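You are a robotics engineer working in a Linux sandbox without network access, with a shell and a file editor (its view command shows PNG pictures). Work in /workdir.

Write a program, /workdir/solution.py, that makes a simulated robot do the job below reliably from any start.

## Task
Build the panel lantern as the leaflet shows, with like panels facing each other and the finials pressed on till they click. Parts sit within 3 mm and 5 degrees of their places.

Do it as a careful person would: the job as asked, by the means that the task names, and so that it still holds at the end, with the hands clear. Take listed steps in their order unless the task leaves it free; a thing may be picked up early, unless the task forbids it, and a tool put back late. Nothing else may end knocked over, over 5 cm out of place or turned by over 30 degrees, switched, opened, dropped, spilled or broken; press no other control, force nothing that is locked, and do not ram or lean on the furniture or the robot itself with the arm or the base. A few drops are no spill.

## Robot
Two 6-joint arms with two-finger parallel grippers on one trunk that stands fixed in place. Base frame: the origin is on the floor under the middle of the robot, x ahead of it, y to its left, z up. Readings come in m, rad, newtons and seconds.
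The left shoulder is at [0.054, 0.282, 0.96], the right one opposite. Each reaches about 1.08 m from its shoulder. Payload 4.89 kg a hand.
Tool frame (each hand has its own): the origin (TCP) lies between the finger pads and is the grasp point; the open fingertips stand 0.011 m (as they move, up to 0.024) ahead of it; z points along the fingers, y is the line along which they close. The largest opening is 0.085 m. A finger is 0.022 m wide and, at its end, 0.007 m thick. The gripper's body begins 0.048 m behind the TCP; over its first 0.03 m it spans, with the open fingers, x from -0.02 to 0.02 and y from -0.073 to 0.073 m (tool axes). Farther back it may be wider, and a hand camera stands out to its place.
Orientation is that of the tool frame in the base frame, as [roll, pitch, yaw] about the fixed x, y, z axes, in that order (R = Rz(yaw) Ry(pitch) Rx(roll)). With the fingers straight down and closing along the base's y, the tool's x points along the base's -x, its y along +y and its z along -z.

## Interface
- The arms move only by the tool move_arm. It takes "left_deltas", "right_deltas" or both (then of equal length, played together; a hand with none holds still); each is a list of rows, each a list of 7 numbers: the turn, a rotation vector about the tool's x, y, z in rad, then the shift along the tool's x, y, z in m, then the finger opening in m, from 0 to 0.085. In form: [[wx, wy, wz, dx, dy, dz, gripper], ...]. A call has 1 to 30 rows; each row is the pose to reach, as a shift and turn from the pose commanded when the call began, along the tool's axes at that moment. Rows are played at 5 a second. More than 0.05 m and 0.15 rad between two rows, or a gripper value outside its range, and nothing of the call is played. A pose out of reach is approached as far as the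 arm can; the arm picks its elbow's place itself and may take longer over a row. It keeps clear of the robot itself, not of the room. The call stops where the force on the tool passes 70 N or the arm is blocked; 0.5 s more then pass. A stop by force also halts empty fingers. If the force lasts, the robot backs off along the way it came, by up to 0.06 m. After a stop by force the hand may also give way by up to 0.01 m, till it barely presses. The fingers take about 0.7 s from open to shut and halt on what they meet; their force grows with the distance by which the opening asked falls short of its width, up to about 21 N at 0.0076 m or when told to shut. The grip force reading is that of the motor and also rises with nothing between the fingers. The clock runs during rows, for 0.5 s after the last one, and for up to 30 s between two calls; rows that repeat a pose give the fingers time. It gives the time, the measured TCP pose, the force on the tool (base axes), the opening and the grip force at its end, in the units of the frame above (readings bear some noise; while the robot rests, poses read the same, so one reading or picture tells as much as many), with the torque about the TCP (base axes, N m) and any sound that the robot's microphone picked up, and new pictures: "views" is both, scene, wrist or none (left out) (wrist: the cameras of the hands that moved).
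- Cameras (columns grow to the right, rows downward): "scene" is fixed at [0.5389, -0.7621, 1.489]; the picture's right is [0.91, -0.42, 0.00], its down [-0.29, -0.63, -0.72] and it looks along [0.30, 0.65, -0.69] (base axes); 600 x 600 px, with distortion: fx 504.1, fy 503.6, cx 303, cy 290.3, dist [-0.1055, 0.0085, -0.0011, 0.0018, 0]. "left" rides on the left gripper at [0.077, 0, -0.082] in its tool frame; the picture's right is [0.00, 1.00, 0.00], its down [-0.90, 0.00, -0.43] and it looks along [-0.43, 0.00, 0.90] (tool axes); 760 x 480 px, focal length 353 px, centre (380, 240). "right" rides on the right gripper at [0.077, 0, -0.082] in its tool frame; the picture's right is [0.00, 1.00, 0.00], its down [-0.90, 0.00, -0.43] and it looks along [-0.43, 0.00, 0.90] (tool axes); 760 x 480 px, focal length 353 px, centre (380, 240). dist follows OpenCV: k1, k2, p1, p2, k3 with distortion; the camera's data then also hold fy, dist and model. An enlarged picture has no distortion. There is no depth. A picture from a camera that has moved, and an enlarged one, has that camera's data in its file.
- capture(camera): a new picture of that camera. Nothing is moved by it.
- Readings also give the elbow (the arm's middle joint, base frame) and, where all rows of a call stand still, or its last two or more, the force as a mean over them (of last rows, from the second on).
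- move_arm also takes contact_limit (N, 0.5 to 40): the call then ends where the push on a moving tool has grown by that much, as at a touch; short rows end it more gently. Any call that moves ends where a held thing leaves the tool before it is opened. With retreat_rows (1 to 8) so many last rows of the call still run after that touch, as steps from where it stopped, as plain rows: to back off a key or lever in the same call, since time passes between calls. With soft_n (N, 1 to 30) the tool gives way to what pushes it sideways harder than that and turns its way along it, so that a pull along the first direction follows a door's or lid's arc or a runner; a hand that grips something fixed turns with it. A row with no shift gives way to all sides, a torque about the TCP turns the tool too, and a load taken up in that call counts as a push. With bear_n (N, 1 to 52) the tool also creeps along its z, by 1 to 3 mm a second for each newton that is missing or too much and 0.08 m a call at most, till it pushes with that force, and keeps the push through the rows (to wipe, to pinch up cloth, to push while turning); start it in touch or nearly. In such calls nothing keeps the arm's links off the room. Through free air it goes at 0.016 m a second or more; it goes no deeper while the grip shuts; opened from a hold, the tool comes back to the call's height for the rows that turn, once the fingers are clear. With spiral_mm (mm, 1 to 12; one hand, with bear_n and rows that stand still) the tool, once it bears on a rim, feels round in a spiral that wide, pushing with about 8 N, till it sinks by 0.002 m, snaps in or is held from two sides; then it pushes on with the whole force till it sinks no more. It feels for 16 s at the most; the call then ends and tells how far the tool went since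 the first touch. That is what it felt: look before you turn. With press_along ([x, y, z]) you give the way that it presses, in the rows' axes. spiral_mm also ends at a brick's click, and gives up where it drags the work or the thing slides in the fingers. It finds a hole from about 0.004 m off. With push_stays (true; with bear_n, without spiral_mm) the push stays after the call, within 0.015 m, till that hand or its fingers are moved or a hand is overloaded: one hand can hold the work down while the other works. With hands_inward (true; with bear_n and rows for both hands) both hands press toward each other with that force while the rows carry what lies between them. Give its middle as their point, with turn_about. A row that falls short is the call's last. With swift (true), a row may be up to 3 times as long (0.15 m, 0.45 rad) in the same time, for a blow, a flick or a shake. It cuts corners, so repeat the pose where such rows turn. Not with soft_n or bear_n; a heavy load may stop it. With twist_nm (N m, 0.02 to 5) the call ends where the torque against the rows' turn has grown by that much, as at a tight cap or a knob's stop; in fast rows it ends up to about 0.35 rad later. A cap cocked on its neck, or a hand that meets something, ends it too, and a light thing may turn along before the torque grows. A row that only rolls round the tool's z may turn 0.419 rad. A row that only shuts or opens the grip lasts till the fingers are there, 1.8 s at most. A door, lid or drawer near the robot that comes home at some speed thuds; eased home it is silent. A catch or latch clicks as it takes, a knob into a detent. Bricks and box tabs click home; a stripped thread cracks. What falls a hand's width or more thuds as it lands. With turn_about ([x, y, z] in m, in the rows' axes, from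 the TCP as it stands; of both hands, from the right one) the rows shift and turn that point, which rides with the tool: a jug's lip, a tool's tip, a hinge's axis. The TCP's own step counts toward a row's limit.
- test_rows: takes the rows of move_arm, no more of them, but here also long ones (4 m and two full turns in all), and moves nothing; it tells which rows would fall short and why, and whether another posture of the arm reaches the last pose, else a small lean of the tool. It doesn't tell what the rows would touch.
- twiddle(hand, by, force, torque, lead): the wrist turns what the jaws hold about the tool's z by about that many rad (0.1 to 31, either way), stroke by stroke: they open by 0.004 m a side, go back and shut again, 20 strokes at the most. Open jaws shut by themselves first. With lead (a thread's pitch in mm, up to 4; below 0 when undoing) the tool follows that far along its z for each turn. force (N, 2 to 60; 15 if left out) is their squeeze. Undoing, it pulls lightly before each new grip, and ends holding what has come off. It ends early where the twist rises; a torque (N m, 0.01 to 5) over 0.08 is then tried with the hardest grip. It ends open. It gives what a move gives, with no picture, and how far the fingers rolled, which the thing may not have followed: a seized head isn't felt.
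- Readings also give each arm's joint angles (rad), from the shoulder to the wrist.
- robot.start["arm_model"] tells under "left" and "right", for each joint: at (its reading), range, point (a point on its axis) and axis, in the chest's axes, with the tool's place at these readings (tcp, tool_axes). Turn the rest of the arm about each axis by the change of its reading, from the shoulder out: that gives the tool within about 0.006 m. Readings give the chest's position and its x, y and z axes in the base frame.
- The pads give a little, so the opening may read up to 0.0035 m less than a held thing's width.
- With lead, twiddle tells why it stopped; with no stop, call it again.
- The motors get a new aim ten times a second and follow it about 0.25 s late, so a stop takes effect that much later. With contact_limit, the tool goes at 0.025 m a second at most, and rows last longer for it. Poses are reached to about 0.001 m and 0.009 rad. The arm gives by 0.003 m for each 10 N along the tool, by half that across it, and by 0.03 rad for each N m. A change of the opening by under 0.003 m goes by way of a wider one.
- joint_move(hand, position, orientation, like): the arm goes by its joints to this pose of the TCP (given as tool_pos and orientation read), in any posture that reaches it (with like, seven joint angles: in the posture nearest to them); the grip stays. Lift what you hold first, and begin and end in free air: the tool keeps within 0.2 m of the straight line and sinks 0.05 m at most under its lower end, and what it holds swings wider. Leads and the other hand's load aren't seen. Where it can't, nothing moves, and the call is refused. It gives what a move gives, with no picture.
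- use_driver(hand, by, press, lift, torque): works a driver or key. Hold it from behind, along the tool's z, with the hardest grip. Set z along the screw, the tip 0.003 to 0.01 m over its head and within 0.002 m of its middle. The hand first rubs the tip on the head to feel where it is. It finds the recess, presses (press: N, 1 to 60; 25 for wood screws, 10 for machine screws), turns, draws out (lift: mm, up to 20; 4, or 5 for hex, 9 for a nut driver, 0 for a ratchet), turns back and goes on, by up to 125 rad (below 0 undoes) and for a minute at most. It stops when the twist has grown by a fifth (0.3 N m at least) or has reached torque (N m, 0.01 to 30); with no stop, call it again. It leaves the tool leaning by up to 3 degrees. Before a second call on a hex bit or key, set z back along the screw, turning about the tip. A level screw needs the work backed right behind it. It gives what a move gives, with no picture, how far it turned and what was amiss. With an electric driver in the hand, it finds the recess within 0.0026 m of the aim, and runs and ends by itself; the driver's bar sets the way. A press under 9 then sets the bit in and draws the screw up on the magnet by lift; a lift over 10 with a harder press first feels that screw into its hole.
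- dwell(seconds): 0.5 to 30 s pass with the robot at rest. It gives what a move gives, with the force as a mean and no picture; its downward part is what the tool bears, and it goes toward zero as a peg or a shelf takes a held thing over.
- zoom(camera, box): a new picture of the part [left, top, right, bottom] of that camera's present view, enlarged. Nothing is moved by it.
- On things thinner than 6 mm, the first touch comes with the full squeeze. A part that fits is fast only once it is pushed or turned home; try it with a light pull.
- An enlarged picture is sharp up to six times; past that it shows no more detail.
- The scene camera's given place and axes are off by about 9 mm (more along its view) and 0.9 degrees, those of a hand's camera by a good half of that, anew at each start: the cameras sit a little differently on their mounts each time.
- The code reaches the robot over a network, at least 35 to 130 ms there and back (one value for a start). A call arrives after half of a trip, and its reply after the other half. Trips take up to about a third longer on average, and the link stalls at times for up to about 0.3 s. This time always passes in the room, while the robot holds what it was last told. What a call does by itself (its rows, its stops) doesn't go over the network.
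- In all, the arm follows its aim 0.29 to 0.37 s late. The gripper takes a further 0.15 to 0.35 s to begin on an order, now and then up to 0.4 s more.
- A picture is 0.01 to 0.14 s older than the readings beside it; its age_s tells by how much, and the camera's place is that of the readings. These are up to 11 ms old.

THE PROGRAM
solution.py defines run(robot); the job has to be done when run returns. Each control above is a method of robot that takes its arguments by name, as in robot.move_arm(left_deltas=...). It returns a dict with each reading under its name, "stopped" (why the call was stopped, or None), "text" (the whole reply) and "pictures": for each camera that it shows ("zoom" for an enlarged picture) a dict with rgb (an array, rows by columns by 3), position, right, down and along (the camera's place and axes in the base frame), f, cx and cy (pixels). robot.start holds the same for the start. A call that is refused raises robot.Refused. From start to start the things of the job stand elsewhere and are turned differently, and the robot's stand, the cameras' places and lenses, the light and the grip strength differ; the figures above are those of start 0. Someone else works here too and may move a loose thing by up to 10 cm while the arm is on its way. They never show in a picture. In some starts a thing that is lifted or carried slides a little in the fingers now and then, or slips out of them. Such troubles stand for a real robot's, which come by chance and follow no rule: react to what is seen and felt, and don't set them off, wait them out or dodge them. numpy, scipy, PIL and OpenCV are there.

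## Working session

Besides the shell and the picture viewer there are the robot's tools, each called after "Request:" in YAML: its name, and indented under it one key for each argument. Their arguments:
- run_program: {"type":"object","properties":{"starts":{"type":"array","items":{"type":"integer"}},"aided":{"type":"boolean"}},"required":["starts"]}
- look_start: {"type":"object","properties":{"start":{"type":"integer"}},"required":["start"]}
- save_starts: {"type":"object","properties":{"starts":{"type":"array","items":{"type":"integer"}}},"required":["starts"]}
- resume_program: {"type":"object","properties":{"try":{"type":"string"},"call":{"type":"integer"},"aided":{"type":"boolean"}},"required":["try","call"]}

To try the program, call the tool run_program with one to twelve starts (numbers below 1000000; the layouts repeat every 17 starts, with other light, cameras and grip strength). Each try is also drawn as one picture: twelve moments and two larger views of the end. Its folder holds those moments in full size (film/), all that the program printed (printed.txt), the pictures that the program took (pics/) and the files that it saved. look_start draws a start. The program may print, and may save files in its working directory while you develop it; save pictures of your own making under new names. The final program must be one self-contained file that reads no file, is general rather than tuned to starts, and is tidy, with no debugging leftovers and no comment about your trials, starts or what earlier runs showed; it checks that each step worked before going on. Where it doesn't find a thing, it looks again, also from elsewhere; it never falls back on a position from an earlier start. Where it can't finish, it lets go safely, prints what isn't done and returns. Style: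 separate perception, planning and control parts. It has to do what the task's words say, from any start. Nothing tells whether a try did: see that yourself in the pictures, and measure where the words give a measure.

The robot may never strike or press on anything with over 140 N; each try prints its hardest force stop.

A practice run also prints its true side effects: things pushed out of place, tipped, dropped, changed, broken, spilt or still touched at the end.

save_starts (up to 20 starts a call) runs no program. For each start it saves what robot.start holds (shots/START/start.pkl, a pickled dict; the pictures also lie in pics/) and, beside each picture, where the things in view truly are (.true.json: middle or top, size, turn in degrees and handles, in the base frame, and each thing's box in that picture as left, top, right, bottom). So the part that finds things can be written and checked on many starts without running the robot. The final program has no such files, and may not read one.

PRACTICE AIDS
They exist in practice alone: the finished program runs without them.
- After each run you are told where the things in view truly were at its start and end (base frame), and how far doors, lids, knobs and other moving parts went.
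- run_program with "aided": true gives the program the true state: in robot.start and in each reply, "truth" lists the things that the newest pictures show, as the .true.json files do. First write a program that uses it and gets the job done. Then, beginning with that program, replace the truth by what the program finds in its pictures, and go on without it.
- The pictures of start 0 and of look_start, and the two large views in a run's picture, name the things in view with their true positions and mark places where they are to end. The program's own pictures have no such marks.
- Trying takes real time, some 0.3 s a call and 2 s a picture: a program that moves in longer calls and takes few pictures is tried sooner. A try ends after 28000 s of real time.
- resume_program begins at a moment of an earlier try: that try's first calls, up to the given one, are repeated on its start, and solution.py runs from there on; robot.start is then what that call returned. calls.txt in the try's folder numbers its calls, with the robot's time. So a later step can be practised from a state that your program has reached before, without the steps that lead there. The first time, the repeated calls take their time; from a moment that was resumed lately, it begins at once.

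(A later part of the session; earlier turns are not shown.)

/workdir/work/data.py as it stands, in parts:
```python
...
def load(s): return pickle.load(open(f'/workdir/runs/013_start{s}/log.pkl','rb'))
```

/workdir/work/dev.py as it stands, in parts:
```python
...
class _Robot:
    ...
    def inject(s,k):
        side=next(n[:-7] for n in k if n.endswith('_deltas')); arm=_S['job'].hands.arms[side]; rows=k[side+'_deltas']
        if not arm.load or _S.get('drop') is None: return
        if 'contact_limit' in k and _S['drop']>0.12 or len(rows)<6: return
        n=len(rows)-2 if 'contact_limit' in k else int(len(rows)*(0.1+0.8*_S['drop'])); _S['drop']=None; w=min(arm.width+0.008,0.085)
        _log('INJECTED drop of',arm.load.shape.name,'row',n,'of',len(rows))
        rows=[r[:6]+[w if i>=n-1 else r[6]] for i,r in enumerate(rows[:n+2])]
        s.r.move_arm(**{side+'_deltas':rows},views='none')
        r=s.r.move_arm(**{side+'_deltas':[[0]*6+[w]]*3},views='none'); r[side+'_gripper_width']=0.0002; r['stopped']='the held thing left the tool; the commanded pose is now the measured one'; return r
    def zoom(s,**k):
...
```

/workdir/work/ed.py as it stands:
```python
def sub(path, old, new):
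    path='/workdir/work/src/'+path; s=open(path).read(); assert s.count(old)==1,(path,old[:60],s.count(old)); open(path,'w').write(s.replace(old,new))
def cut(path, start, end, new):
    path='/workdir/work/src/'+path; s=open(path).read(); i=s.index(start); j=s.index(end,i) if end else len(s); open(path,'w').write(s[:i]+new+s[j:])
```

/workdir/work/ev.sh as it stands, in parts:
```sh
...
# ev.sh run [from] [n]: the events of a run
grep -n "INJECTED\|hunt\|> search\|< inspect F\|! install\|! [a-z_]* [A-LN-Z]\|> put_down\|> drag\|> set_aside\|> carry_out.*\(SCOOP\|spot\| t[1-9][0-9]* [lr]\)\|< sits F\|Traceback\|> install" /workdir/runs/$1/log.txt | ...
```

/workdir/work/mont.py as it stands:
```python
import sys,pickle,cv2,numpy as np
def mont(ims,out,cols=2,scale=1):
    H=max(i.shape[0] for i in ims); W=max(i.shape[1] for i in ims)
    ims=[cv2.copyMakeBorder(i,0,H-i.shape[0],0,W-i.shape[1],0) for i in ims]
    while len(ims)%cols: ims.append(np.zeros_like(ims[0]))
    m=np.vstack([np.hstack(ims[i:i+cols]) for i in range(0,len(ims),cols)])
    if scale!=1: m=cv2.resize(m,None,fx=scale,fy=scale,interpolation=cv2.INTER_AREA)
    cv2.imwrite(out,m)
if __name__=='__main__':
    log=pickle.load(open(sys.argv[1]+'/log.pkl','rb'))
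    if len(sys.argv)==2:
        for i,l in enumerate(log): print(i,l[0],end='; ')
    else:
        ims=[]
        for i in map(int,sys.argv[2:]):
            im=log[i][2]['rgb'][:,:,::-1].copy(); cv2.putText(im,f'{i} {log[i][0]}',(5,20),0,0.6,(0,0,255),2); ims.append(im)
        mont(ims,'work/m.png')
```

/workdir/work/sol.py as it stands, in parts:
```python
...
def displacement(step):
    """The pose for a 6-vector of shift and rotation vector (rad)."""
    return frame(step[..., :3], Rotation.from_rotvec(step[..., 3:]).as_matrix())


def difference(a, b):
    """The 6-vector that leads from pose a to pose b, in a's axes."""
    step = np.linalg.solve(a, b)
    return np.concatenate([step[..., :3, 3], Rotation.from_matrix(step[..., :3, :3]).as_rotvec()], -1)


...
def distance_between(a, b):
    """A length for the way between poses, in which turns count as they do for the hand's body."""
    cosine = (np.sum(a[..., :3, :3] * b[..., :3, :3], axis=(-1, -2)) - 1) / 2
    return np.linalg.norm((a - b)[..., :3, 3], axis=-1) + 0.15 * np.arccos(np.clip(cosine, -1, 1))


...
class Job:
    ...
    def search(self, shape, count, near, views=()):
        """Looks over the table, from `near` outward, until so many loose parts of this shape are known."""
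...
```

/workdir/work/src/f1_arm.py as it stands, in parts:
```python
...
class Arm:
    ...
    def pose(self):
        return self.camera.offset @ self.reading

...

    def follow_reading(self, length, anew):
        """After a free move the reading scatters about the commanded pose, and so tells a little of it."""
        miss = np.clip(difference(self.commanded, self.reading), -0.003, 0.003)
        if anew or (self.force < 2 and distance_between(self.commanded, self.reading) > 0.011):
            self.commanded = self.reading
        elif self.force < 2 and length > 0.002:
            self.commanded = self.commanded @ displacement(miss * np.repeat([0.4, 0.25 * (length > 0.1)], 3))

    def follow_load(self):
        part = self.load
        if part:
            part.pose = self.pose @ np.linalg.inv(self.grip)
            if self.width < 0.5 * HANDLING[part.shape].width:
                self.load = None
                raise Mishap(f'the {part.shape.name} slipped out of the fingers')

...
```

```bash
cd /workdir/work; sed -n '766,950p' ../runs/033_start306/log.txt | sed 's/  */ /g; s/\[ /[/g; s/TRUE-fit/T/; s/{.contact_limit.: /{/; s/ e \[[^]]*\] [0-9.]*//' | grep -v "view\|fit [0-9]* \(base\|post\)" | cut -c1-150 | head -64
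```

```text
 905.3 > carry_out blue panel@[-19. 189. 28.] t90 left t71^ c10.3 (0.07, 3.2)
 905.3 > pick blue panel@[-19. 189. 28.] t90 left t71^ c10.3 (0.07, 3.2)
 911.1 #326 l 4 rows [-15.5 228.1 140.9] F [-1.1 -0.1 0.4] w19.9 sl44 
 912.2 #327 l 1 rows [-15.5 228.1 141. ] F [-0.5 0.2 0.3] w19.9 sl44 
 912.2 fit 325 blue panel [100] 0.58/141 mid [-19.7 188.4 27.7] d0 [-0.3 -0.2 0. ] dR [-0. 0.3 0.1] tilt90.0 T [0.2 2.4 -0.2] t90
 912.2 fit 326 blue panel [100] 0.58/141 mid [-19.7 187.8 27.7] d0 [-0.3 -0.8 -0.1] dR [0.1 0.3 0.1] tilt89.9 T [0.3 3. -0.2] t90
 916.4 #329 l 14 rows [-17.8 218.2 81.1] F [-0.2 -0.5 0.1] w19.9 sl58 {4} 
 918.0 #330 l 1 rows [-17.6 218.2 81.2] F [1. 0.4 -0.1] w2.5 sl58 
 921.4 #331 l 12 rows [-18.1 217.9 129.8] F [-0.4 0.8 -0.1] w2.5 sl48 {10} ('load', array([-20. , 128.6, 76.3])) 
 921.4 > insert blue panel@[-20. 188. 76.] t90 left t71^ c10.3 (0.07, 3.2)
 931.0 #333 l 37 rows [21.5 54. 237.5] F [-0.3 -1. 0.2] w2.5 sl37 ('load', array([35. , 0.2, 149.3])) 
 936.9 #334 r 23 rows [-50.2 -28.3 235.5] F [0.2 0.1 -0.3] w85.1 sl176 
 936.9 > measure left
 936.9 fit 333 blue panel [101, 102] 0.64/235 mid [27. 0.5 209.8] d0 [1.1 0.1 1.7] dR [-0.1 -0. 0.2] tilt8.9 T [-1.4 -0.6 1.7] t171
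 936.9 fit 334 blue panel [101, 102] 0.65/234 mid [27. 0.5 209.8] d0 [0.8 0.2 3.7] dR [-0. -0. 0.2] tilt8.8 T [-1.4 -0.7 1.6] t171
 936.9 fit 335 blue panel [101, 102] 0.65/234 mid [27. 0.5 209.8] d0 [-0.4 0.1 11.6] dR [-0.1 0. 0.1] tilt8.8 T [-1.5 -0.7 1.7] t171
 936.9 fit 336 blue panel [101, 102] 0.44/262 mid [30.5 0.9 191.6] d0 [1.4 0.5 1.3] dR [-0.2 0.4 0.4] tilt8.4 T [-4.9 -1.1 19.8] t171
 936.9 fit 337 blue panel [101, 102] 0.42/251 mid [31.7 0.9 184.7] d0 [1.2 0.2 2.2] dR [-0.5 0.6 0.5] tilt8.3 T [-6.1 -1.1 26.8] t171
 936.9 fit 338 blue panel [101, 102] 0.65/234 mid [27. 0.5 209.8] d0 [1.1 2.2 1.8] dR [-0. -0. 0.2] tilt8.8 T [-1.4 -0.7 1.6] t171
 936.9 fit 339 blue panel [101, 102] 0.65/234 mid [27. 0.5 209.8] d0 [1.2 10.2 1.7] dR [0. -0. 0.2] tilt8.8 T [-1.4 -0.6 1.7] t171
 936.9 fit 340 blue panel [101, 102] 0.40/234 mid [27.1 -15. 209.7] d0 [1.4 2.8 1.6] dR [0.1 -0.1 0.3] tilt8.9 T [-1.6 14.9 1.8] t171
 936.9 fit 341 blue panel [101, 102] 0.37/206 mid [29.2 -22.4 207.1] d0 [5. 2.8 -0.8] dR [-0.5 -1.6 -0.2] tilt10.4 T [-3.6 22.2 4.4] t171
 940.3 #337 l 1 rows [21.2 54.6 235.6] F [0.5 -0.4 0.1] w2.5 sl32 ('load', array([34.5, 0.6, 149.1])) 
 941.7 #338 l 2 rows [43.3 54.2 235.4] F [-0.2 -0.7 0.5] w2.5 sl10 ('load', array([56.6, 0.2, 148.9])) 
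 941.7 > feel_in left
 945.5 #339 l 15 rows [47.9 54.2 206.3] F [0.5 0.1 -0.3] w2.5 sl6 {2} ('load', array([58. , -0.7, 119.9])) stopped in row 16 (left hand): touch; the c
 945.5 ruled out [0.6 -1.1 0.2]
 946.7 #340 l 1 rows [47.8 54.1 210.1] F [0.6 -0.3 -0.7] w2.5 sl6 ('load', array([57.9, -0.7, 123.7])) 
 949.0 #341 l 7 rows [47.7 54.3 205.6] F [-0.4 -0.6 -0.7] w2.5 sl7 {2} ('load', array([57.8, -1.2, 119.6])) stopped in row 8 (left hand): touch; the c
 949.0 ruled out [0.4 -1.6 -0.1]
 950.2 #342 l 1 rows [48. 54.2 210. ] F [-0.5 -0.1 -0.3] w2.5 sl5 ('load', array([58. , -1.1, 123.9])) 
 952.6 #343 l 7 rows [47.2 54.7 205.5] F [-0.8 0.3 1.2] w2.5 sl7 {2} ('load', array([57.3, -1. , 119.6])) stopped in row 8 (left hand): touch; the com
 952.6 ruled out [-0.1 -1.4 -0.1]
 953.8 #344 l 1 rows [47.3 54.8 209.5] F [-0.2 0.9 0.6] w2.5 sl6 ('load', array([57.3, -0.5, 123.4])) 
 956.1 #345 l 7 rows [47.7 54. 205.6] F [-0.2 0. 0.4] w2.5 sl6 {2} ('load', array([57.7, -1.6, 119.7])) stopped in row 8 (left hand): touch; the comma
 956.1 ruled out [0.3 -2. -0. ]
 957.3 #346 l 1 rows [47.6 54. 209.5] F [0.6 0.3 -1.1] w2.5 sl6 ('load', array([57.6, -1.3, 123.4])) 
 960.1 #347 l 7 rows [47.8 54.8 205. ] F [0.7 -1.3 0.7] w2.5 sl7 {2} ('load', array([57.9, -1.2, 119.3])) stopped in row 8 (left hand): touch; the com
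 960.1 ruled out [0.5 -1.6 -0.4]
 961.3 #348 l 1 rows [47.8 54.7 210.3] F [0.6 -0.8 0.4] w2.5 sl6 ('load', array([58. , -1.1, 124.5])) 
 963.9 #349 l 7 rows [47.2 54.2 204.6] F [0.1 -0.1 0.7] w2.5 sl8 {2} ('load', array([57.4, -2.3, 119.3])) stopped in row 8 (left hand): touch; the com
 963.9 ruled out [-0. -2.7 -0.4]
 965.1 #350 l 1 rows [47.1 54. 209.7] F [-0.6 -0.1 0.3] w2.5 sl7 ('load', array([57.3, -2.2, 124.2])) 
 967.6 #351 l 7 rows [47.2 54.3 203.8] F [-0.1 -0.2 0.8] w2.5 sl8 {2} ('load', array([57.4, -2.7, 118.8])) stopped in row 8 (left hand): touch; the co
 967.6 ruled out [0. -3.1 -0.9]
 968.8 #352 l 1 rows [47.2 54.2 209.9] F [-0.1 0.3 -0.5] w2.5 sl7 ('load', array([57.5, -2.5, 124.8])) 
 968.8 < feel_in False
 971.6 #353 l 9 rows [21.5 55.1 235.1] F [0.2 -0.7 -0.6] w2.5 sl33 ('load', array([35.4, -1.6, 150.4])) 
 977.2 #354 r 22 rows [-72.5 -7.8 200.9] F [0.1 -0.5 0.6] w85.1 sl173 
 977.2 > measure left
 977.2 fit 348 blue panel [103, 104] 0.63/232 mid [25.8 0.3 208.8] d0 [-0. -0.3 -0.3] dR [0. 0.1 -0.1] tilt9.5 T [-1.2 0.5 1.7] t170
 977.2 fit 349 blue panel [103, 104] 0.63/231 mid [25.8 0.3 208.8] d0 [-0.4 -0.3 1.7] dR [0. 0.1 -0.2] tilt9.5 T [-1.2 0.5 1.7] t170
 977.2 fit 350 blue panel [103, 104] 0.63/232 mid [25.8 0.3 208.7] d0 [-1.7 -0.3 9.5] dR [-0. 0.1 -0.2] tilt9.5 T [-1.2 0.5 1.7] t170
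 977.2 fit 351 blue panel [103, 104] 0.41/247 mid [29.6 -0.6 190.5] d0 [0.7 -0.6 -0.9] dR [0.6 0.2 -0.3] tilt9.2 T [-5. 1.4 20. ] t170
 977.2 fit 352 blue panel [103, 104] 0.39/236 mid [31.1 -0.9 182.1] d0 [0.6 -0.6 -1.5] dR [0.8 0.6 -0.1] tilt8.9 T [-6.5 1.7 28.4] t170
 977.2 fit 353 blue panel [103, 104] 0.63/232 mid [25.8 0.3 208.8] d0 [-0. 1.7 -0.4] dR [0. 0.1 -0.2] tilt9.5 T [-1.2 0.5 1.7] t170
 977.2 fit 354 blue panel [103, 104] 0.63/232 mid [25.8 0.3 208.8] d0 [0.3 9.7 -0.6] dR [0. 0.1 -0.2] tilt9.5 T [-1.2 0.5 1.7] t170
 977.2 fit 355 blue panel [103, 104] 0.41/204 mid [26.7 -15.9 209.8] d0 [2.9 1.5 0.4] dR [0.1 -1.4 -0.4] tilt10.9 T [-2.1 16.8 0.7] t170
 977.2 fit 356 blue panel [103, 104] 0.36/193 mid [26.8 -25.5 210.2] d0 [3.8 0. 0.6] dR [0.2 -1.8 -0.4] tilt11.3 T [-2.2 26.3 0.3] t170
 980.7 #357 l 1 rows [22.4 54.7 235.9] F [-0.3 -0.2 -0.1] w2.5 sl34 ('load', array([36.7, -2.1, 150.9])) 
 982.0 #358 l 2 rows [43.8 55. 236.4] F [-1.1 -0.4 -0.8] w2.5 sl14 ('load', array([58.9, -2. , 151.6])) 
 982.0 > feel_in left
 984.1 #359 l 15 rows [46.6 54.6 222.5] F [0.1 -0.3 -0.2] w2.5 sl12 {2} ('load', array([59.6, -2.4, 137.4])) stopped in row 7 (left hand): touch; the 
 984.1 < feel_in False
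```

```bash
cd /workdir/work; sed -n '766,950p' ../runs/033_start306/log.txt | sed 's/  */ /g; s/\[ /[/g; s/TRUE-fit/T/; s/{.contact_limit.: /{/; s/(.load., array(/L/; s/ F \[[^]]*\] w2.5//' | grep  "#3[3-9][0-9] l\|fit [0-9]* post\|in_groo\|send" | cut -c1-190 | sed 's/stopped in row [0-9]* (left hand)//; s/the commanded pose is now/CPN/' | sed -n '1,3p;6,14p;20,50p'
```

```text
 918.0 #330 l 1 rows [-17.6 218.2 81.2] e [0.2 0.1 -0.3] 0.16 sl58 
 921.4 #331 l 12 rows [-18.1 217.9 129.8] e [-0.3 -0.2 0.3] 0.11 sl48 {10} L[-20. , 128.6, 76.3])) 
 931.0 #333 l 37 rows [21.5 54. 237.5] e [0. 0.3 0.3] 0.25 sl37 L[35. , 0.2, 149.3])) 
 936.9 fit 331 post [101, 102] 0.72/145 mid [58.3 59. 60.4] d0 [0.1 0.3 -0.7] dR [-0.5 0.4 0.3] tilt0.6 T [-0.7 -0.2 2.1] t0
 936.9 fit 332 post [101, 102] 0.74/146 mid [58.4 59.2 59.9] d0 [0.3 0.6 -1.2] dR [-0.4 0.3 0.5] tilt0.5 T [-0.8 -0.4 2.6] t0
 940.3 #337 l 1 rows [21.2 54.6 235.6] e [-0.6 0.3 0.4] 0.17 sl32 L[34.5, 0.6, 149.1])) 
 941.7 #338 l 2 rows [43.3 54.2 235.4] e [-0.5 -0.1 0.2] 0.17 sl10 L[56.6, 0.2, 148.9])) 
 945.5 #339 l 15 rows [47.9 54.2 206.3] e [0.2 -0. 2.5] 0.77 sl6 {2} L[58. , -0.7, 119.9])) : touch; the commanded pose now lies on the row's line, as far along 
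 946.7 #340 l 1 rows [47.8 54.1 210.1] e [0.1 -0.1 0.1] 0.70 sl6 L[57.9, -0.7, 123.7])) 
 949.0 #341 l 7 rows [47.7 54.3 205.6] e [0.3 -0. 1.8] 1.14 sl7 {2} L[57.8, -1.2, 119.6])) : touch; the commanded pose now lies on the row's line, as far along as
 950.2 #342 l 1 rows [48. 54.2 210. ] e [0.6 -0.1 0.2] 1.04 sl5 L[58. , -1.1, 123.9])) 
 952.6 #343 l 7 rows [47.2 54.7 205.5] e [-0.2 0.2 1.7] 1.26 sl7 {2} L[57.3, -1. , 119.6])) : touch; the commanded pose now lies on the row's line, as far along a
 963.9 #349 l 7 rows [47.2 54.2 204.6] e [-0.2 -0.3 0.8] 1.79 sl8 {2} L[57.4, -2.3, 119.3])) : touch; the commanded pose now lies on the row's line, as far along 
 965.1 #350 l 1 rows [47.1 54. 209.7] e [-0.3 -0.5 -0.1] 1.63 sl7 L[57.3, -2.2, 124.2])) 
 967.6 #351 l 7 rows [47.2 54.3 203.8] e [-0.2 -0.2 0. ] 2.15 sl8 {2} L[57.4, -2.7, 118.8])) : touch; the commanded pose now lies on the row's line, as far along 
 968.8 #352 l 1 rows [47.2 54.2 209.9] e [-0.2 -0.3 0.1] 1.98 sl7 L[57.5, -2.5, 124.8])) 
 971.6 #353 l 9 rows [21.5 55.1 235.1] e [-0.3 0.8 -0.1] 1.83 sl33 L[35.4, -1.6, 150.4])) 
 977.2 fit 344 post [103, 104] 0.55/163 mid [57.7 -58.3 61.3] d0 [0.2 0. -0.2] dR [-0.2 0.5 -1.7] tilt0.1 T [-0.1 0.1 -0.8] t180
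 977.2 fit 345 post [103, 104] 0.54/170 mid [60.5 -60. 61.6] d0 [1.4 -0.8 0.1] dR [0.5 1.7 -1.1] tilt1.3 T [-3. 1.8 -1.1] t180
 977.2 fit 346 post [103, 104] 0.82/88 mid [58.8 58.7 59.8] d0 [0.1 0.1 -0.6] dR [0.3 0.3 -0.1] tilt0.7 T [-1.2 0.2 2.7] t0
 977.2 fit 347 post [103, 104] 0.83/88 mid [59. 58.7 59.4] d0 [0.3 0.2 -0.9] dR [0.4 0.3 -0.1] tilt0.7 T [-1.4 0.1 3. ] t0
 980.7 #357 l 1 rows [22.4 54.7 235.9] e [0.1 0.3 0. ] 1.80 sl34 L[36.7, -2.1, 150.9])) 
 982.0 #358 l 2 rows [43.8 55. 236.4] e [-0.5 0.6 0.5] 2.02 sl14 L[58.9, -2. , 151.6])) 
 984.1 #359 l 15 rows [46.6 54.6 222.5] e [-1.6 0.3 18. ] 2.59 sl12 {2} L[59.6, -2.4, 137.4])) : touch; the commanded pose now lies on the row's line, as far alon
 986.5 #360 l 7 rows [21.7 54.8 236.5] e [-0.6 0.4 0.6] 1.79 sl35 L[36.1, -2. , 151.5])) 
 993.7 fit 359 post [105, 106] 0.48/161 mid [57.7 -58.5 61.6] d0 [-0.1 0. 0.3] dR [0.2 0. 0.1] tilt0.2 T [-0.1 0.3 -1.1] t180
 993.7 fit 360 post [105, 106] 0.34/157 mid [57.8 -58.4 61.9] d0 [-0.4 0.2 0.6] dR [0.3 0.4 -1.5] tilt0.4 T [-0.2 0.2 -1.4] t180
 993.7 fit 361 post [105, 106] 0.72/136 mid [57.3 59. 60. ] d0 [-0.5 0.2 0.3] dR [-0.1 -0.7 -0.4] tilt0.3 T [0.3 -0.2 2.4] t0
 993.7 fit 362 post [105, 106] 0.79/122 mid [57.2 59.2 59.6] d0 [-0.6 -0.1 -0.2] dR [-0.4 -0.6 0.1] tilt0.6 T [0.4 -0.4 2.9] t0
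 997.4 #364 l 1 rows [21. 55.7 234.2] e [0.2 -0.2 -0.3] 2.13 sl41 L[35.7, -2.8, 150.6])) 
 998.7 #365 l 2 rows [42.6 55.9 234.5] e [-0.2 -0. 0. ] 2.11 sl19 L[57.2, -2.6, 150.9])) 
1002.7 #366 l 15 rows [47.3 55.1 202.8] e [0.7 -0.9 -0.2] 2.01 sl15 {2} L[58.4, -3.3, 118.5])) 
1007.3 #367 l 18 rows [47. 54.6 177.3] e [0.6 -1.4 1. ] 1.96 sl14 {3} L[53.6, -3.8, 92.5])) 
1009.5 #368 l 6 rows [46.7 56.2 209.2] e [0.1 0.3 0.2] 1.95 sl15 L[57.7, -2.1, 124.9])) 
1011.9 #369 l 7 rows [45.6 55.9 202.7] e [-0.9 -0. -0.3] 1.77 sl17 {2} L[56.8, -2.1, 118.2])) 
1016.5 #370 l 18 rows [46.9 55.3 175.9] e [0.6 -0.7 -0.4] 1.81 sl14 {3} L[53.4, -2.8, 91. ])) 
1016.5 > in_grooves left blue panel@[50. -1. 150.] t4 left t71^ c10.3 (0.07, 3.2)
1016.5 fit 374 post [107, 108] 0.63/209 mid [54.6 -58.8 61.4] d0 [-0.7 -0.2 -0.1] dR [0.1 0.8 1.1] tilt2.5 T [-0.1 0.6 -0.9] t177
1016.5 fit 375 post [107, 108] 0.64/208 mid [54.5 -58.8 61.3] d0 [-0.9 -0.2 -0.2] dR [-0. 0.9 1.4] tilt2.4 T [0. 0.6 -0.9] t177
1016.5 fit 376 post [107, 108] 0.70/136 mid [54.1 60.9 59.5] d0 [-0.2 0.3 0.1] dR [-1. 0.3 -0.5] tilt3.3 T [0.4 -2.1 2.9] t3
1016.5 fit 377 post [107, 108] 0.73/134 mid [54.3 58.7 60.7] d0 [-0.1 0.3 1.3] dR [0.6 0.4 -0. ] tilt2.8 T [0.3 0.1 1.7] t3
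1016.5 < in_grooves False
1022.8 #373 l 14 rows [20.4 58.3 232.5] e [-0.7 1.2 -0.1] 1.93 sl42 L[34.7, -1.1, 150.6])) 
```

```bash
cd /workdir/work; grep -h "stopped in" ../runs/033_start306/log.txt | sed 's/.*stopped in row [0-9]* ([a-z]* hand)//' | sort | uniq -c | sort -rn | head -4 | cut -c1-220; grep -m1 -h "row's line" ../runs/033_start306/calls.txt | cut -c1-400; python3 - <<'E'
import re,glob,numpy as np
free=[];seq={}
for f in glob.glob('/workdir/runs/03[0-3]_*/log.txt'):
    n={'l':0,'r':0}
    for l in open(f):
        m=re.search(r'#\d+ ([lr]) (\d+) rows \[.*?\] e \[(.*?)\] ([\d.]+) F .* sl(-?\d+)',l)
        if not m: continue
        s,rows,e,a,sl=m.groups(); a=float(a)
        if 'stopped in' in l: n[s]+=1; continue
        if 'load' not in l: 
            if int(rows)>8: n[s]=0; free.append(a)
            continue
        seq.setdefault((min(n[s],8),int(sl)<20),[]).append(a)
print('free',np.percentile(free,[50,90,99]))
for k in sorted(seq,key=lambda k:k[::-1]): print(k,len(seq[k]),np.percentile(seq[k],[50,90,99]).round(2))
E
```

```text
     84 : touch; the commanded pose now lies on the row's line, as far along as the tool got
free [0.23 0.36 0.57]
(0, False) 1154 [0.25 0.38 0.5 ]
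(1, False) 102 [0.27 0.39 0.48]
(2, False) 37 [0.26 0.46 0.5 ]
(3, False) 17 [0.24 0.32 0.35]
(4, False) 16 [0.26 0.36 0.37]
(5, False) 16 [0.26 0.36 0.37]
(6, False) 12 [0.23 0.37 0.38]
(7, False) 32 [0.28 0.58 1.82]
(8, False) 94 [0.36 0.72 2.13]
(0, True) 21 [0.2  0.27 0.31]
(1, True) 7 [0.38 0.54 0.68]
(2, True) 3 [0.34 0.9  1.03]
(3, True) 2 [0.86 1.01 1.04]
(4, True) 2 [0.86 1.01 1.04]
(5, True) 3 [0.64 1.22 1.35]
(6, True) 2 [1.06 1.52 1.62]
(7, True) 3 [1.98 2.01 2.02]
(8, True) 8 [1.88 2.04 2.1 ]
```

```bash
cd /workdir/work; python3 - <<'E'
from ed import *
cut('f1_arm.py',"    def follow_reading","    def follow_load",'''    def follow_reading(self, length, anew):
        """After a free move the reading scatters about the commanded pose, and so tells a little of it.
        A turn that is too large for scatter shows that the commanded pose has drifted."""
        miss = difference(self.commanded, self.reading)
        if anew or (self.force < 2 and distance_between(self.commanded, self.reading) > 0.011):
            self.commanded = self.reading
        elif self.force < 2 and length > 0.002:
            hint = np.clip(miss, -0.003, 0.003) * np.repeat([0.4, 0.25 * (length > 0.1)], 3)
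            drift = (miss - np.clip(miss, -0.0045, 0.0045)) * np.repeat([0, 1], 3)
            self.commanded = self.commanded @ displacement(hint + drift)

''')
E
cat > sg.sh <<'E'
#!/bin/bash
# sg.sh run from to [exclude]: short log of a segment
sed -n "$2,$3p" /workdir/runs/$1/log.txt | sed 's/  */ /g; s/\[ /[/g; s/ \]/]/g; s/TRUE-fit/T/; s/{.contact_limit.: /{/; s/(.load., array(/L/; s/))//; s/stopped in row [0-9]* ([a-z]* hand)//; s/; the commanded pose.*got//; s/ , /,/g; s/, /,/g; s/ rows//; s/ dR \[[^]]*\]//' | grep -v "view \|${4:-zzz}" | cut -c1-${W:-150}
E
chmod +x sg.sh; ./sg.sh 033_start306 1276 1400 "fit [0-9]* \(base\|post\)\|fit.* 0\.[0-4][0-9]/" | awk '!/ fit /{print;n=0} / fit /{if(n++<1)print}' | head -60
```

```text
1370.3 > carry_out blue panel@[-21. 189. 34.] t1 left t65 c10.7 (0.07,3.2)
1370.3 > pick blue panel@[-21. 189. 34.] t1 left t65 c10.7 (0.07,3.2)
1375.8 #535 l 4 [-20.8 275.5 127.9] e [-0.3 -0.2 0.] 0.13 F [-0.3 0.1 -0.8] w19.8 sl65 
1375.8 fit 517 blue panel [142] 0.60/84 mid [-21.9 189.3 34.3] d0 [-0.4 -0. 0.] tilt0.6 T [1.5 1.5 0.2] t180
1380.0 #537 l 14 [-21.3 242.6 77.1] e [0.1 -0.6 -0.3] 0.27 F [0.4 0.6 0.] w19.8 sl76 {4} 
1381.7 #538 l 1 [-20.8 242.7 77.1] e [0.5 -0.3 -0.2] 0.18 F [1.6 -0.1 0.] w2.4 sl76 
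1385.1 #539 l 12 [-21. 243.4 125.2] e [0.3 0.4 -0.1] 0.27 F [-1. 1.3 0.3] w2.4 sl72 {10} L[-22.2,189.6,22.9] 
1385.1 > insert blue panel@[-22. 190. 82.] t1 left t65 c10.7 (0.07,3.2)
1388.3 #540 l 10 [20.5 54.9 249.5] e [0. 0.6 -0.2] 0.16 F [0.5 -0.8 -0.3] w2.4 sl37 L[37.2,2.1,147.9] 
1394.1 #541 r 21 [-24.1 -68.2 233.6] e [0.2 0.2 -0.5] 0.14 F [0.5 0.3 -0.8] w85.1 sl164 
1394.1 > measure left
1394.1 fit 525 blue panel [143,144] 0.64/191 mid [27.4 2.4 206.3] d0 [-0.7 0.8 -0.4] tilt8.8 T [0.2 0.4 1.2] t171
1396.7 #544 l 1 [21.7 54. 249.9] e [0.1 0.3 0.2] 0.32 F [-0.3 0.7 -0.9] w2.4 sl29 L[35.9,0.3,148.5] 
1398.1 #545 l 2 [43. 53.3 249.7] e [-0.6 -0.5 -0.1] 0.27 F [-0.1 0.2 -0.4] w2.4 sl8 L[57.1,-0.4,148.3] 
1398.1 > feel_in left
1401.6 #546 l 15 [48.4 53.4 222.6] e [0.3 -0.2 4.2] 0.32 F [0.2 -0.4 1.2] w2.4 sl3 {2} L[58.8,-0.3,120.8] : touch
1401.6 ruled out [0.8 -0.6 1.5]
1402.8 #547 l 1 [48.5 53.5 225.5] e [0.4 -0.1 -0.3] 0.34 F [-0.1 0.3 0.6] w2.4 sl3 L[58.9,-0.2,123.7] 
1404.6 #548 l 7 [47.8 54.1 222.5] e [0.2 0.4 4.1] 0.34 F [0. 0.4 1.] w2.4 sl4 {2} L[58.3,0.6,120.6] : touch
1404.6 ruled out [0.3 0.3 1.3]
1405.8 #549 l 1 [47.8 53.7 225.4] e [0.2 0. -0.2] 0.34 F [-0.1 0.2 -0.4] w2.4 sl4 L[58.2,0.,123.6] 
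1408.1 #550 l 7 [47. 52.8 218.4] e [-0.4 -0.6 0.] 0.34 F [-0.4 0.4 -0.1] w2.4 sl6 {2} L[57.4,-0.9,116.6] 
1410.5 #551 l 18 [47.7 52.6 209.8] e [-0.4 -0.4 18.] 1.94 F [0.9 0.2 0.1] w2.4 sl3 {3} L[55.5,-0.6,107.5] : touch
1410.5 ruled out [-0.6 -1.2 -2.8]
1412.1 #552 l 3 [47.4 53.9 224.9] e [0. 0.5 0.5] 0.69 F [0.4 -0.1 -0.2] w2.4 sl3 L[56.5,0.6,122.7] 
1414.0 #553 l 7 [46.8 54. 222.5] e [-0.5 0.2 4.1] 0.66 F [-0.7 0. 0.3] w2.4 sl4 {2} L[55.7,0.4,120.5] : touch
1414.0 ruled out [-2.3 0.1 1.2]
1415.2 #554 l 1 [47.6 53.1 225.5] e [0.3 -0.7 -0.] 0.69 F [-0.2 0.1 -0.2] w2.4 sl2 L[56.4,-0.2,123.3] 
1417.0 #555 l 7 [46.7 54.2 222.6] e [-0.8 0.3 4.2] 0.63 F [0.5 0.7 0.4] w2.4 sl4 {2} L[55.8,0.7,120.6] : touch
1417.0 ruled out [-2.2 0.4 1.2]
1418.2 #556 l 1 [47.3 53.5 225.3] e [-0.2 -0.4 -0.3] 0.64 F [0.2 -0.3 -0.2] w2.4 sl3 L[56.3,0.2,123.1] 
1420.6 #557 l 7 [47.3 54.3 218.8] e [-0.3 0.3 0.4] 0.64 F [0.2 0.1 -0.9] w2.4 sl4 {2} L[56.3,1.,116.6] 
1423.4 #558 l 18 [47.8 54. 205.4] e [-0.5 0.3 13.6] 1.31 F [-1.3 0.5 -0.4] w2.4 sl3 {3} L[54.5,0.8,103.] : touch
1423.4 ruled out [-1.7 0.7 -2.7]
1425.3 #559 l 4 [48. 54.4 225.6] e [0.4 0.4 1.2] 0.48 F [-0.2 0. -0.2] w2.4 sl3 L[57.4,1.,123.5] 
1426.7 #560 l 7 [48.5 53.6 225.1] e [0.8 -0.5 6.7] 0.48 F [-0.1 0. 0.4] w2.4 sl1 {2} L[57.7,0.2,123.] : touch
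1426.7 ruled out [-0.3 -0. 3.7]
1427.9 #561 l 1 [47.6 54.3 228.7] e [-0.1 0.2 0.7] 0.48 F [-1. -0.4 -1.] w2.4 sl2 L[56.8,0.9,126.6] 
1427.9 < feel_in False
1430.4 #562 l 8 [21.3 54.2 250.2] e [-0.3 0.5 0.5] 0.66 F [0.3 0.5 -0.6] w2.4 sl28 L[34.7,0.7,148.6] 
1435.6 #563 r 19 [-71. -7.1 199.5] e [-0.1 -0.1 0.] 0.20 F [0.8 -0.3 -1.] w85.1 sl171 
1435.6 > measure left
1435.6 fit 536 blue panel [145,146] 0.63/189 mid [26.3 1.7 206.7] d0 [0.2 0.7 -0.9] tilt8.3 T [0.3 0.1 0.8] t171
1435.6 ! insert Mishap('the blue panel has slid so that its place is out of reach')
1435.6 > put_down blue panel@[26. 2. 207.] t8 left t65 c10.7 (0.07,3.2)
1435.6 > insert blue panel@[26. 2. 207.] t8 left t66 c11.0 (0,0) to spot [-21. 190. -26.]
1440.3 #566 l 10 [-21.4 242. 126.9] e [-0.7 -0.3 -0.7] 0.60 F [0.4 0.8 0.3] w2.4 sl75 L[-22.3,190.,23.3] 
1444.2 #567 r 13 [-108. 58.7 156.9] e [0.2 0. -1.] 0.27 F [-0.2 1. 0.8] w85.1 sl179 
1444.2 > measure left
1444.2 fit 541 slot [147,148] 0.75/155 mid [-20.8 189.9 -15.1] d0 [-0.2 -0.2 -0.2] tilt0.0 
1446.7 #570 l 1 [-21.4 242.2 127.2] e [-0.5 0.2 0.3] 0.35 F [0.8 -0.2 -0.7] w2.4 sl75 L[-21.9,190.,24.2] 
1447.9 #571 l 1 [-21.4 242.2 127.2] e [-0.5 0.2 0.3] 0.35 F [-0.5 -0.1 0.1] w2.4 sl75 L[-21.9,190.,24.2] 
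1447.9 > feel_in left
1451.6 #572 l 15 [-21.9 241.9 99.7] e [-1. -0.1 3.8] 0.46 F [-0.5 -0.7 0.8] w2.4 sl79 {2} L[-22.6,189.8,-3.3] : touch
1451.6 ruled out [-1.8 -0.1 0.8]
1452.8 #573 l 1 [-21.1 242. 102.3] e [-0.2 0. -0.4] 0.52 F [-0.2 0. -1.1] w2.4 sl78 L[-22.,190.1,-0.8] 
1454.6 #574 l 7 [-21.4 242.2 99.8] e [-0.6 0.2 3.9] 0.46 F [0.6 0.3 1.1] w2.4 sl79 {2} L[-22.1,190.1,-3.2] : touch
1454.6 ruled out [-1.3 0.2 0.9]
1455.8 #575 l 1 [-21.4 242.2 102.8] e [-0.6 0.2 0.] 0.51 F [-0.6 -0.4 -0.7] w2.4 sl79 L[-22.,190.5,-0.4] 
1457.6 #576 l 7 [-20.5 241.7 99.5] e [0.2 -0.3 3.6] 0.46 F [-0.7 -0.3 0.7] w2.4 sl78 {2} L[-21.2,189.6,-3.5] : touch
```

```bash
cd /workdir/work; grep -n "^SURE" src/*.py; ./sg.sh 033_start306 298 345 "#" | awk '{print}' | grep -v "fit [0-9]* \(base\|slot\)" | cut -c1-140 | head -24;  ./sg.sh 033_start306 648 682 "#" | cut -c1-140 | head -22; python3 - <<'E'
import cv2
from mont import mont
mont([cv2.imread('../runs/033_start306/v/%03d.png'%k) for k in (32,33,34,80,81,82)],'m.png',3,0.55)
E
```

```text
src/d2_survey.py:128:SURE = 0.5  # the least score of a fit that is believed
 346.7 hunt 5 post@[-120. 289. 49.] t157 [40,41,42,43,44,45] vote 0.21 T [4. 11.3 16.9] t26
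 346.7 fit 186 post [40,41,42,43,44,45] 0.44/899 mid [-124.1 298.4 47.8] d0 [6.9 -6.1 -2.3] tilt154.4 T [7.6 1.5 17.7] t26
 346.7 fit 187 post [40,41,42,43,44,45] 0.53/952 mid [-124.8 301.5 47.7] d0 [0.5 -1.9 -0.4] tilt153.8 T [8.3 -1.7 17.8] t26
 346.7 fit 188 post [40,41,42,43,44,45] 0.28/1023 mid [-126.6 291.3 50.6] d0 [-3. 1.6 1.2] tilt155.5 T [10.2 8.5 14.8] t26
 346.7 fit 189 post [40,41,42,43,44,45] 0.27/999 mid [-127. 292.6 50.3] d0 [3.3 0.6 -1.6] tilt153.4 T [10.5 7.2 15.2] t26
 346.7 fit 190 post [40,41,42,43,44,45] 0.44/928 mid [-126. 300.1 42.9] d0 [-13.9 32.5 -5.5] tilt23.6 T [9.5 -0.3 22.5] t26
 346.7 fit 191 post [40,41,42,43,44,45] 0.51/912 mid [-127. 301.3 43.4] d0 [-4.5 1.5 2.1] tilt26.3 T [10.5 -1.4 22.1] t26
 346.7 fit 192 post [40,41,42,43,44,45] 0.32/992 mid [-126.5 289.7 47.3] d0 [-12.9 4.6 0.4] tilt26.0 T [10.1 10.1 18.2] t26
 346.7 fit 193 post [40,41,42,43,44,45] 0.31/993 mid [-126.4 289.7 47.5] d0 [0.1 0. 0.2] tilt26.0 T [10. 10.1 17.9] t26
 346.7 ! carry_out Mishap('the post slipped out of the fingers')
 346.7 ! install Mishap('the post slipped out of the fingers')
 346.7 > review_frame
 376.5 fit 196 candle [46,47] 0.00/0 mid [-0.5 -0.8 23.] d0 [0. 0. 0.] tilt0.2 T [-1. 0.6 -0.5] t0
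 376.5 fit 197 chimney [46,47] 0.84/264 mid [0.7 0.3 37.1] d0 [0.9 0.3 -0.1] tilt0.2 T [-1.1 0.5 1.4] t180
 376.5 > install post 0
 376.5 > set_aside post@[-125. 301. 48.] t154
 376.5 > carry_out post@[-125. 301. 48.] t154 left t60^ c4.7 (0,0) to spot [-150. 300. -24.]
 376.5 > pick post@[-125. 301. 48.] t154 left t60^ c4.7 (0,0) to spot [-150. 300. -24.]
 380.9 > park right
 389.4 < park True
 397.7 fit 198 post [48] 0.60/70 mid [-124.7 299.9 47.7] d0 [0.1 -1.6 -0.] tilt153.8 T [8.3 -0.1 17.8] t26
 397.7 fit 199 post [48] 0.61/70 mid [-124.4 299.8 47.7] d0 [0.4 -1.6 -0.1] tilt153.7 T [7.9 0. 17.8] t26
 408.5 > insert post@[-125. 300. 126.] t154 left t60^ c4.7 (0,0) to spot [-150. 300. -24.]
 425.4 > measure left
 746.5 hunt 7 blue panel@[-18. 194. -3.] t88 [78,79,80,81,82] vote 0.91 T [2. 1. 1.6] t90
 746.5 fit 283 blue panel [78,79,80,81,82] 0.46/558 mid [-14.8 194.5 -2.8] d0 [3.8 -0.5 2.6] tilt90.0 T [-1.7 0.3 1.2] t90
 746.5 fit 284 blue panel [78,79,80,81,82] 0.46/557 mid [-14.7 194.5 -2.8] d0 [0. -0. 0.] tilt90.0 T [-1.7 0.3 1.2] t90
 746.5 fit 285 blue panel [78,79,80,81,82] 0.26/621 mid [-21.7 187.4 -2.3] d0 [-1.9 -6.3 2.3] tilt90.3 T [5.3 7.4 0.8] t90
 746.5 fit 286 blue panel [78,79,80,81,82] 0.26/621 mid [-21.7 187.4 -2.2] d0 [0. -0. 0.] tilt90.2 T [5.3 7.4 0.7] t90
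 769.6 hunt 8 blue panel@[-23. 193. -1.] t88 [80,81,82,83,84,85] vote 0.94 T [6.9 1.7 -1.] t90
 769.6 fit 287 blue panel [80,81,82,83,84,85] 0.48/673 mid [-14.7 193.9 -3.] d0 [8.7 -1.1 -0.3] tilt90.0 T [-1.7 0.9 1.5] t90
 769.6 fit 288 blue panel [80,81,82,83,84,85] 0.49/666 mid [-14.7 193.9 -3.] d0 [0. -0. 0.] tilt90.0 T [-1.7 0.9 1.5] t90
 769.6 fit 289 blue panel [80,81,82,83,84,85] 0.27/738 mid [-19.8 187.3 4.3] d0 [5.6 -6. 2.4] tilt83.7 T [3.3 7.5 -5.9] t90
 769.6 fit 290 blue panel [80,81,82,83,84,85] 0.26/738 mid [-19.8 187.3 4.4] d0 [-0. -0. 0.] tilt83.7 T [3.3 7.5 -5.9] t90
 788.6 > track_down blue panel
 788.6 hunt 9 blue panel@[-19. 194. 4.] t94 [86,87] vote 0.91 T [2.2 0.5 -5.1] t90
 805.9 hunt 10 blue panel@[-19. 194. -3.] t89 [86,87,88,89,90] vote 0.84 T [2.2 1. 1.] t90
 805.9 fit 291 blue panel [86,87,88,89,90] 0.52/522 mid [-14.8 194.8 -3.4] d0 [3.9 1.2 0.4] tilt90.0 T [-1.7 -0. 1.9] t90
 805.9 fit 292 blue panel [86,87,88,89,90] 0.51/517 mid [-14.8 194.8 -3.4] d0 [0. -0. 0.] tilt90.0 T [-1.7 -0. 1.9] t90
 805.9 fit 293 blue panel [86,87,88,89,90] 0.28/544 mid [-21.7 187.6 -2.7] d0 [-3.2 -6.2 -2.2] tilt89.4 T [5.2 7.2 1.2] t90
 805.9 fit 294 blue panel [86,87,88,89,90] 0.28/544 mid [-21.7 187.6 -2.7] d0 [0. -0. 0.] tilt89.4 T [5.2 7.2 1.2] t90
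 805.9 ! carry_out Mishap('the blue panel slipped out of the fingers')
 805.9 ! install Mishap('the blue panel slipped out of the fingers')
```

View /workdir/work/m.png

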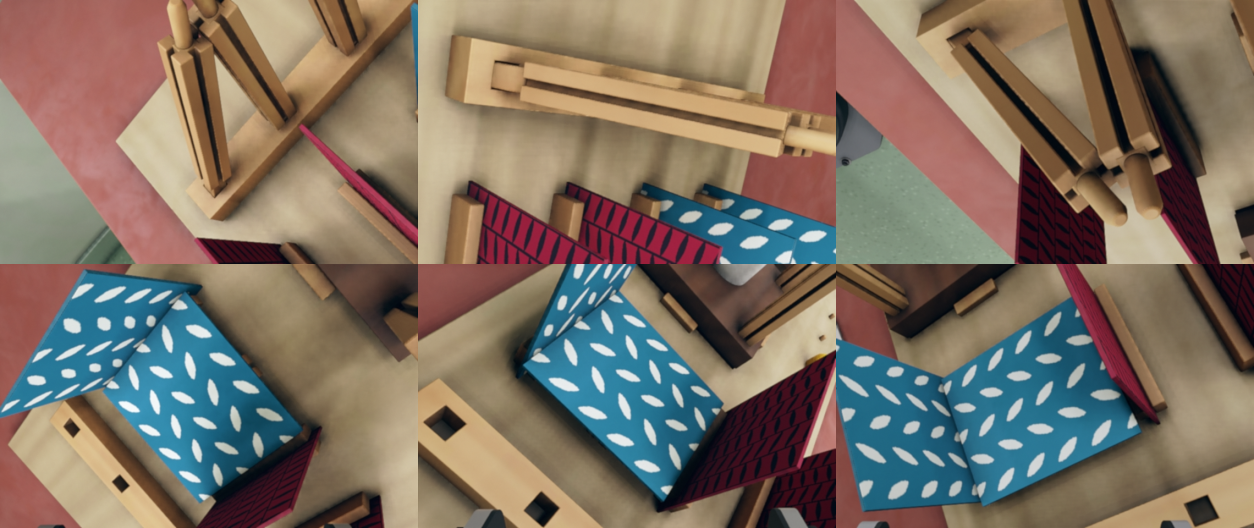

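```bash
cd /workdir/work; ./sg.sh 033_start306 333 420 "fit [0-9]* \(base\|slot\)" | awk '!/ fit /{print;n=0} / fit /{if(n++<2)print}' | cut -c1-140 | head -34; sed -n '/^def refit(/,/^def refit_supports/p' src/d*.py
```

```text
 408.5 #137 l 20 [-130.2 299. 161.6] e [-0. 0. -0.] 0.13 F [0.1 0. 0.1] w18.1 sl83 {10} L[-89.3,299.8,198.6] 
 408.5 > insert post@[-125. 300. 126.] t154 left t60^ c4.7 (0,0) to spot [-150. 300. -24.]
 419.1 #139 l 39 [-150.3 320.7 74.] e [-0.6 0.4 -1.2] 0.10 F [-0.5 0.4 0.2] w18.1 sl143 L[-150.2,300.3,22.7] 
 425.4 #140 r 25 [-186.8 234.8 142.9] e [0.8 -0.2 -0.2] 0.26 F [0.8 -0.9 0.4] w84.9 sl114 
 425.4 > measure left
 425.4 fit 200 post [49,50] 0.51/266 mid [-149.5 300.4 103.6] d0 [1.3 0. -0.1] tilt0.4 T [-1. -0.6 -20.1] t179
 425.4 fit 201 post [49,50] 0.51/277 mid [-149.3 300.6 99.3] d0 [1.7 0.5 -2.4] tilt0.6 T [-1.1 -0.8 -15.8] t179
 428.6 #143 l 1 [-150.9 320.1 75.] e [-0.3 -0.1 -0.3] 0.33 F [0.7 -0.3 -0.7] w18.1 sl146 L[-150.1,300.,23.4] 
 429.7 #144 l 1 [-150.1 320.5 75.8] e [0.5 0.3 0.5] 0.33 F [-1.1 0.1 -1.2] w18.1 sl146 L[-149.3,300.4,24.2] 
 429.7 > feel_in left
 433.4 #145 l 15 [-150.2 320.2 47.1] e [0.4 0.1 2.8] 0.33 F [-0.5 -0.2 0.5] w18.1 sl146 {2} L[-149.4,300.2,-4.5] : touch
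 433.4 ruled out [0.4 0.3 -0.3]
 434.6 #146 l 1 [-150.2 320.2 50.2] e [0.4 0.1 -0.1] 0.28 F [0. -0.9 -2.] w18.1 sl146 L[-149.4,300.2,-1.4] 
 436.5 #147 l 7 [-150.8 319.6 47.2] e [0.4 -0.2 2.9] 0.25 F [0.5 -0.1 0.2] w18.1 sl145 {2} L[-150.,299.5,-4.3] : touch
 436.5 ruled out [-0.2 -0.4 -0.2]
 437.7 #148 l 1 [-151.4 320.3 50.3] e [-0.2 0.5 -0.] 0.28 F [-0.2 0. -0.3] w18.1 sl146 L[-150.6,300.3,-1.3] 
 439.7 #149 l 7 [-151.6 320.4 47.2] e [-0.3 -0.2 2.9] 0.33 F [0. -0.3 0.3] w18.1 sl146 {2} L[-150.8,300.4,-4.4] : touch
 439.7 ruled out [-1. 0.5 -0.2]
 440.9 #150 l 1 [-150.9 321.3 50.2] e [0.4 0.7 -0.1] 0.28 F [0. 0.3 -0.5] w18.1 sl146 L[-150.1,301.3,-1.4] 
 443.0 #151 l 7 [-149.8 320.2 47.3] e [-0.1 0.3 3.] 0.33 F [0.2 0.4 -0.1] w18.1 sl146 {2} L[-149.,300.2,-4.3] : touch
 443.0 ruled out [0.8 0.3 -0.1]
 444.1 #152 l 1 [-149.7 320.1 50.4] e [0. 0.2 0.1] 0.28 F [-0.2 0.2 -0.6] w18.1 sl146 L[-148.9,300.1,-1.2] 
 446.0 #153 l 7 [-151.7 319.2 47.2] e [-0.2 -0.2 2.9] 0.33 F [0.3 0.7 1.] w18.1 sl146 {2} L[-150.9,299.2,-4.4] : touch
 446.0 ruled out [-1.1 -0.7 -0.2]
 447.2 #154 l 1 [-151.9 319.2 50.3] e [-0.4 -0.2 -0.] 0.28 F [1.1 0.2 0.4] w18.1 sl146 L[-151.1,299.2,-1.3] 
 449.3 #155 l 7 [-150.2 321.7 47.3] e [0.4 -0. 3.] 0.33 F [0.8 -0.1 0.2] w18.1 sl146 {2} L[-149.4,301.7,-4.3] : touch
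 449.3 ruled out [0.4 1.8 -0.1]
 450.5 #156 l 1 [-150.4 321.4 50.3] e [0.2 -0.3 -0.] 0.28 F [-0.5 0.1 0.] w18.1 sl146 L[-149.6,301.4,-1.3] 
 452.4 #157 l 7 [-149.9 318.9 47.3] e [0.1 -0.1 3.] 0.33 F [-0.5 -0.1 0.6] w18.1 sl145 {2} L[-149.1,298.9,-4.3] : touch
 452.4 ruled out [0.7 -1. -0.1]
 453.6 #158 l 1 [-149.9 318.7 50.2] e [0.1 -0.3 -0.1] 0.28 F [-0.6 0. -0.7] w18.1 sl146 L[-149.1,298.7,-1.4] 
 453.6 < feel_in False
 455.8 #159 l 6 [-150.3 319.8 75.8] e [0.3 -0.4 0.5] 0.33 F [0.8 0.3 -0.7] w18.1 sl146 L[-149.5,299.7,24.2] 
 462.8 #160 r 27 [-269. 290.9 83.] e [0.7 -0.5 0.1] 0.32 F [0.1 0.3 0.1] w85.2 sl76 
def refit(part, views, scene, metres, degrees, pivot=None, least=SURE, shifts=(0,)):
    """Updates a part's pose from the views, if the fit is believed, and returns the fit. A close fit
    is kept unless a looser one, which starts from one of the shifts, is clearly better."""
    known, pivot = scene.things(part), frame(part.middle) if pivot is None else pivot
    best = fit(part.shape, part.pose, views, known, metres, degrees, pivot)
    bar = best.score + 0.05
    for by in shifts:
        found = fit(part.shape, moved(part.pose, by), views, known, np.multiply(metres, 2.5),
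                    np.multiply(degrees, 2.5), moved(pivot, by))
        if found.score > bar and found.count > 0.5 * best.count:
            best, bar = found, found.score
    if best.score > least:
        part.pose = best.pose
    return best


def refit_supports(parts, views, scene):
```

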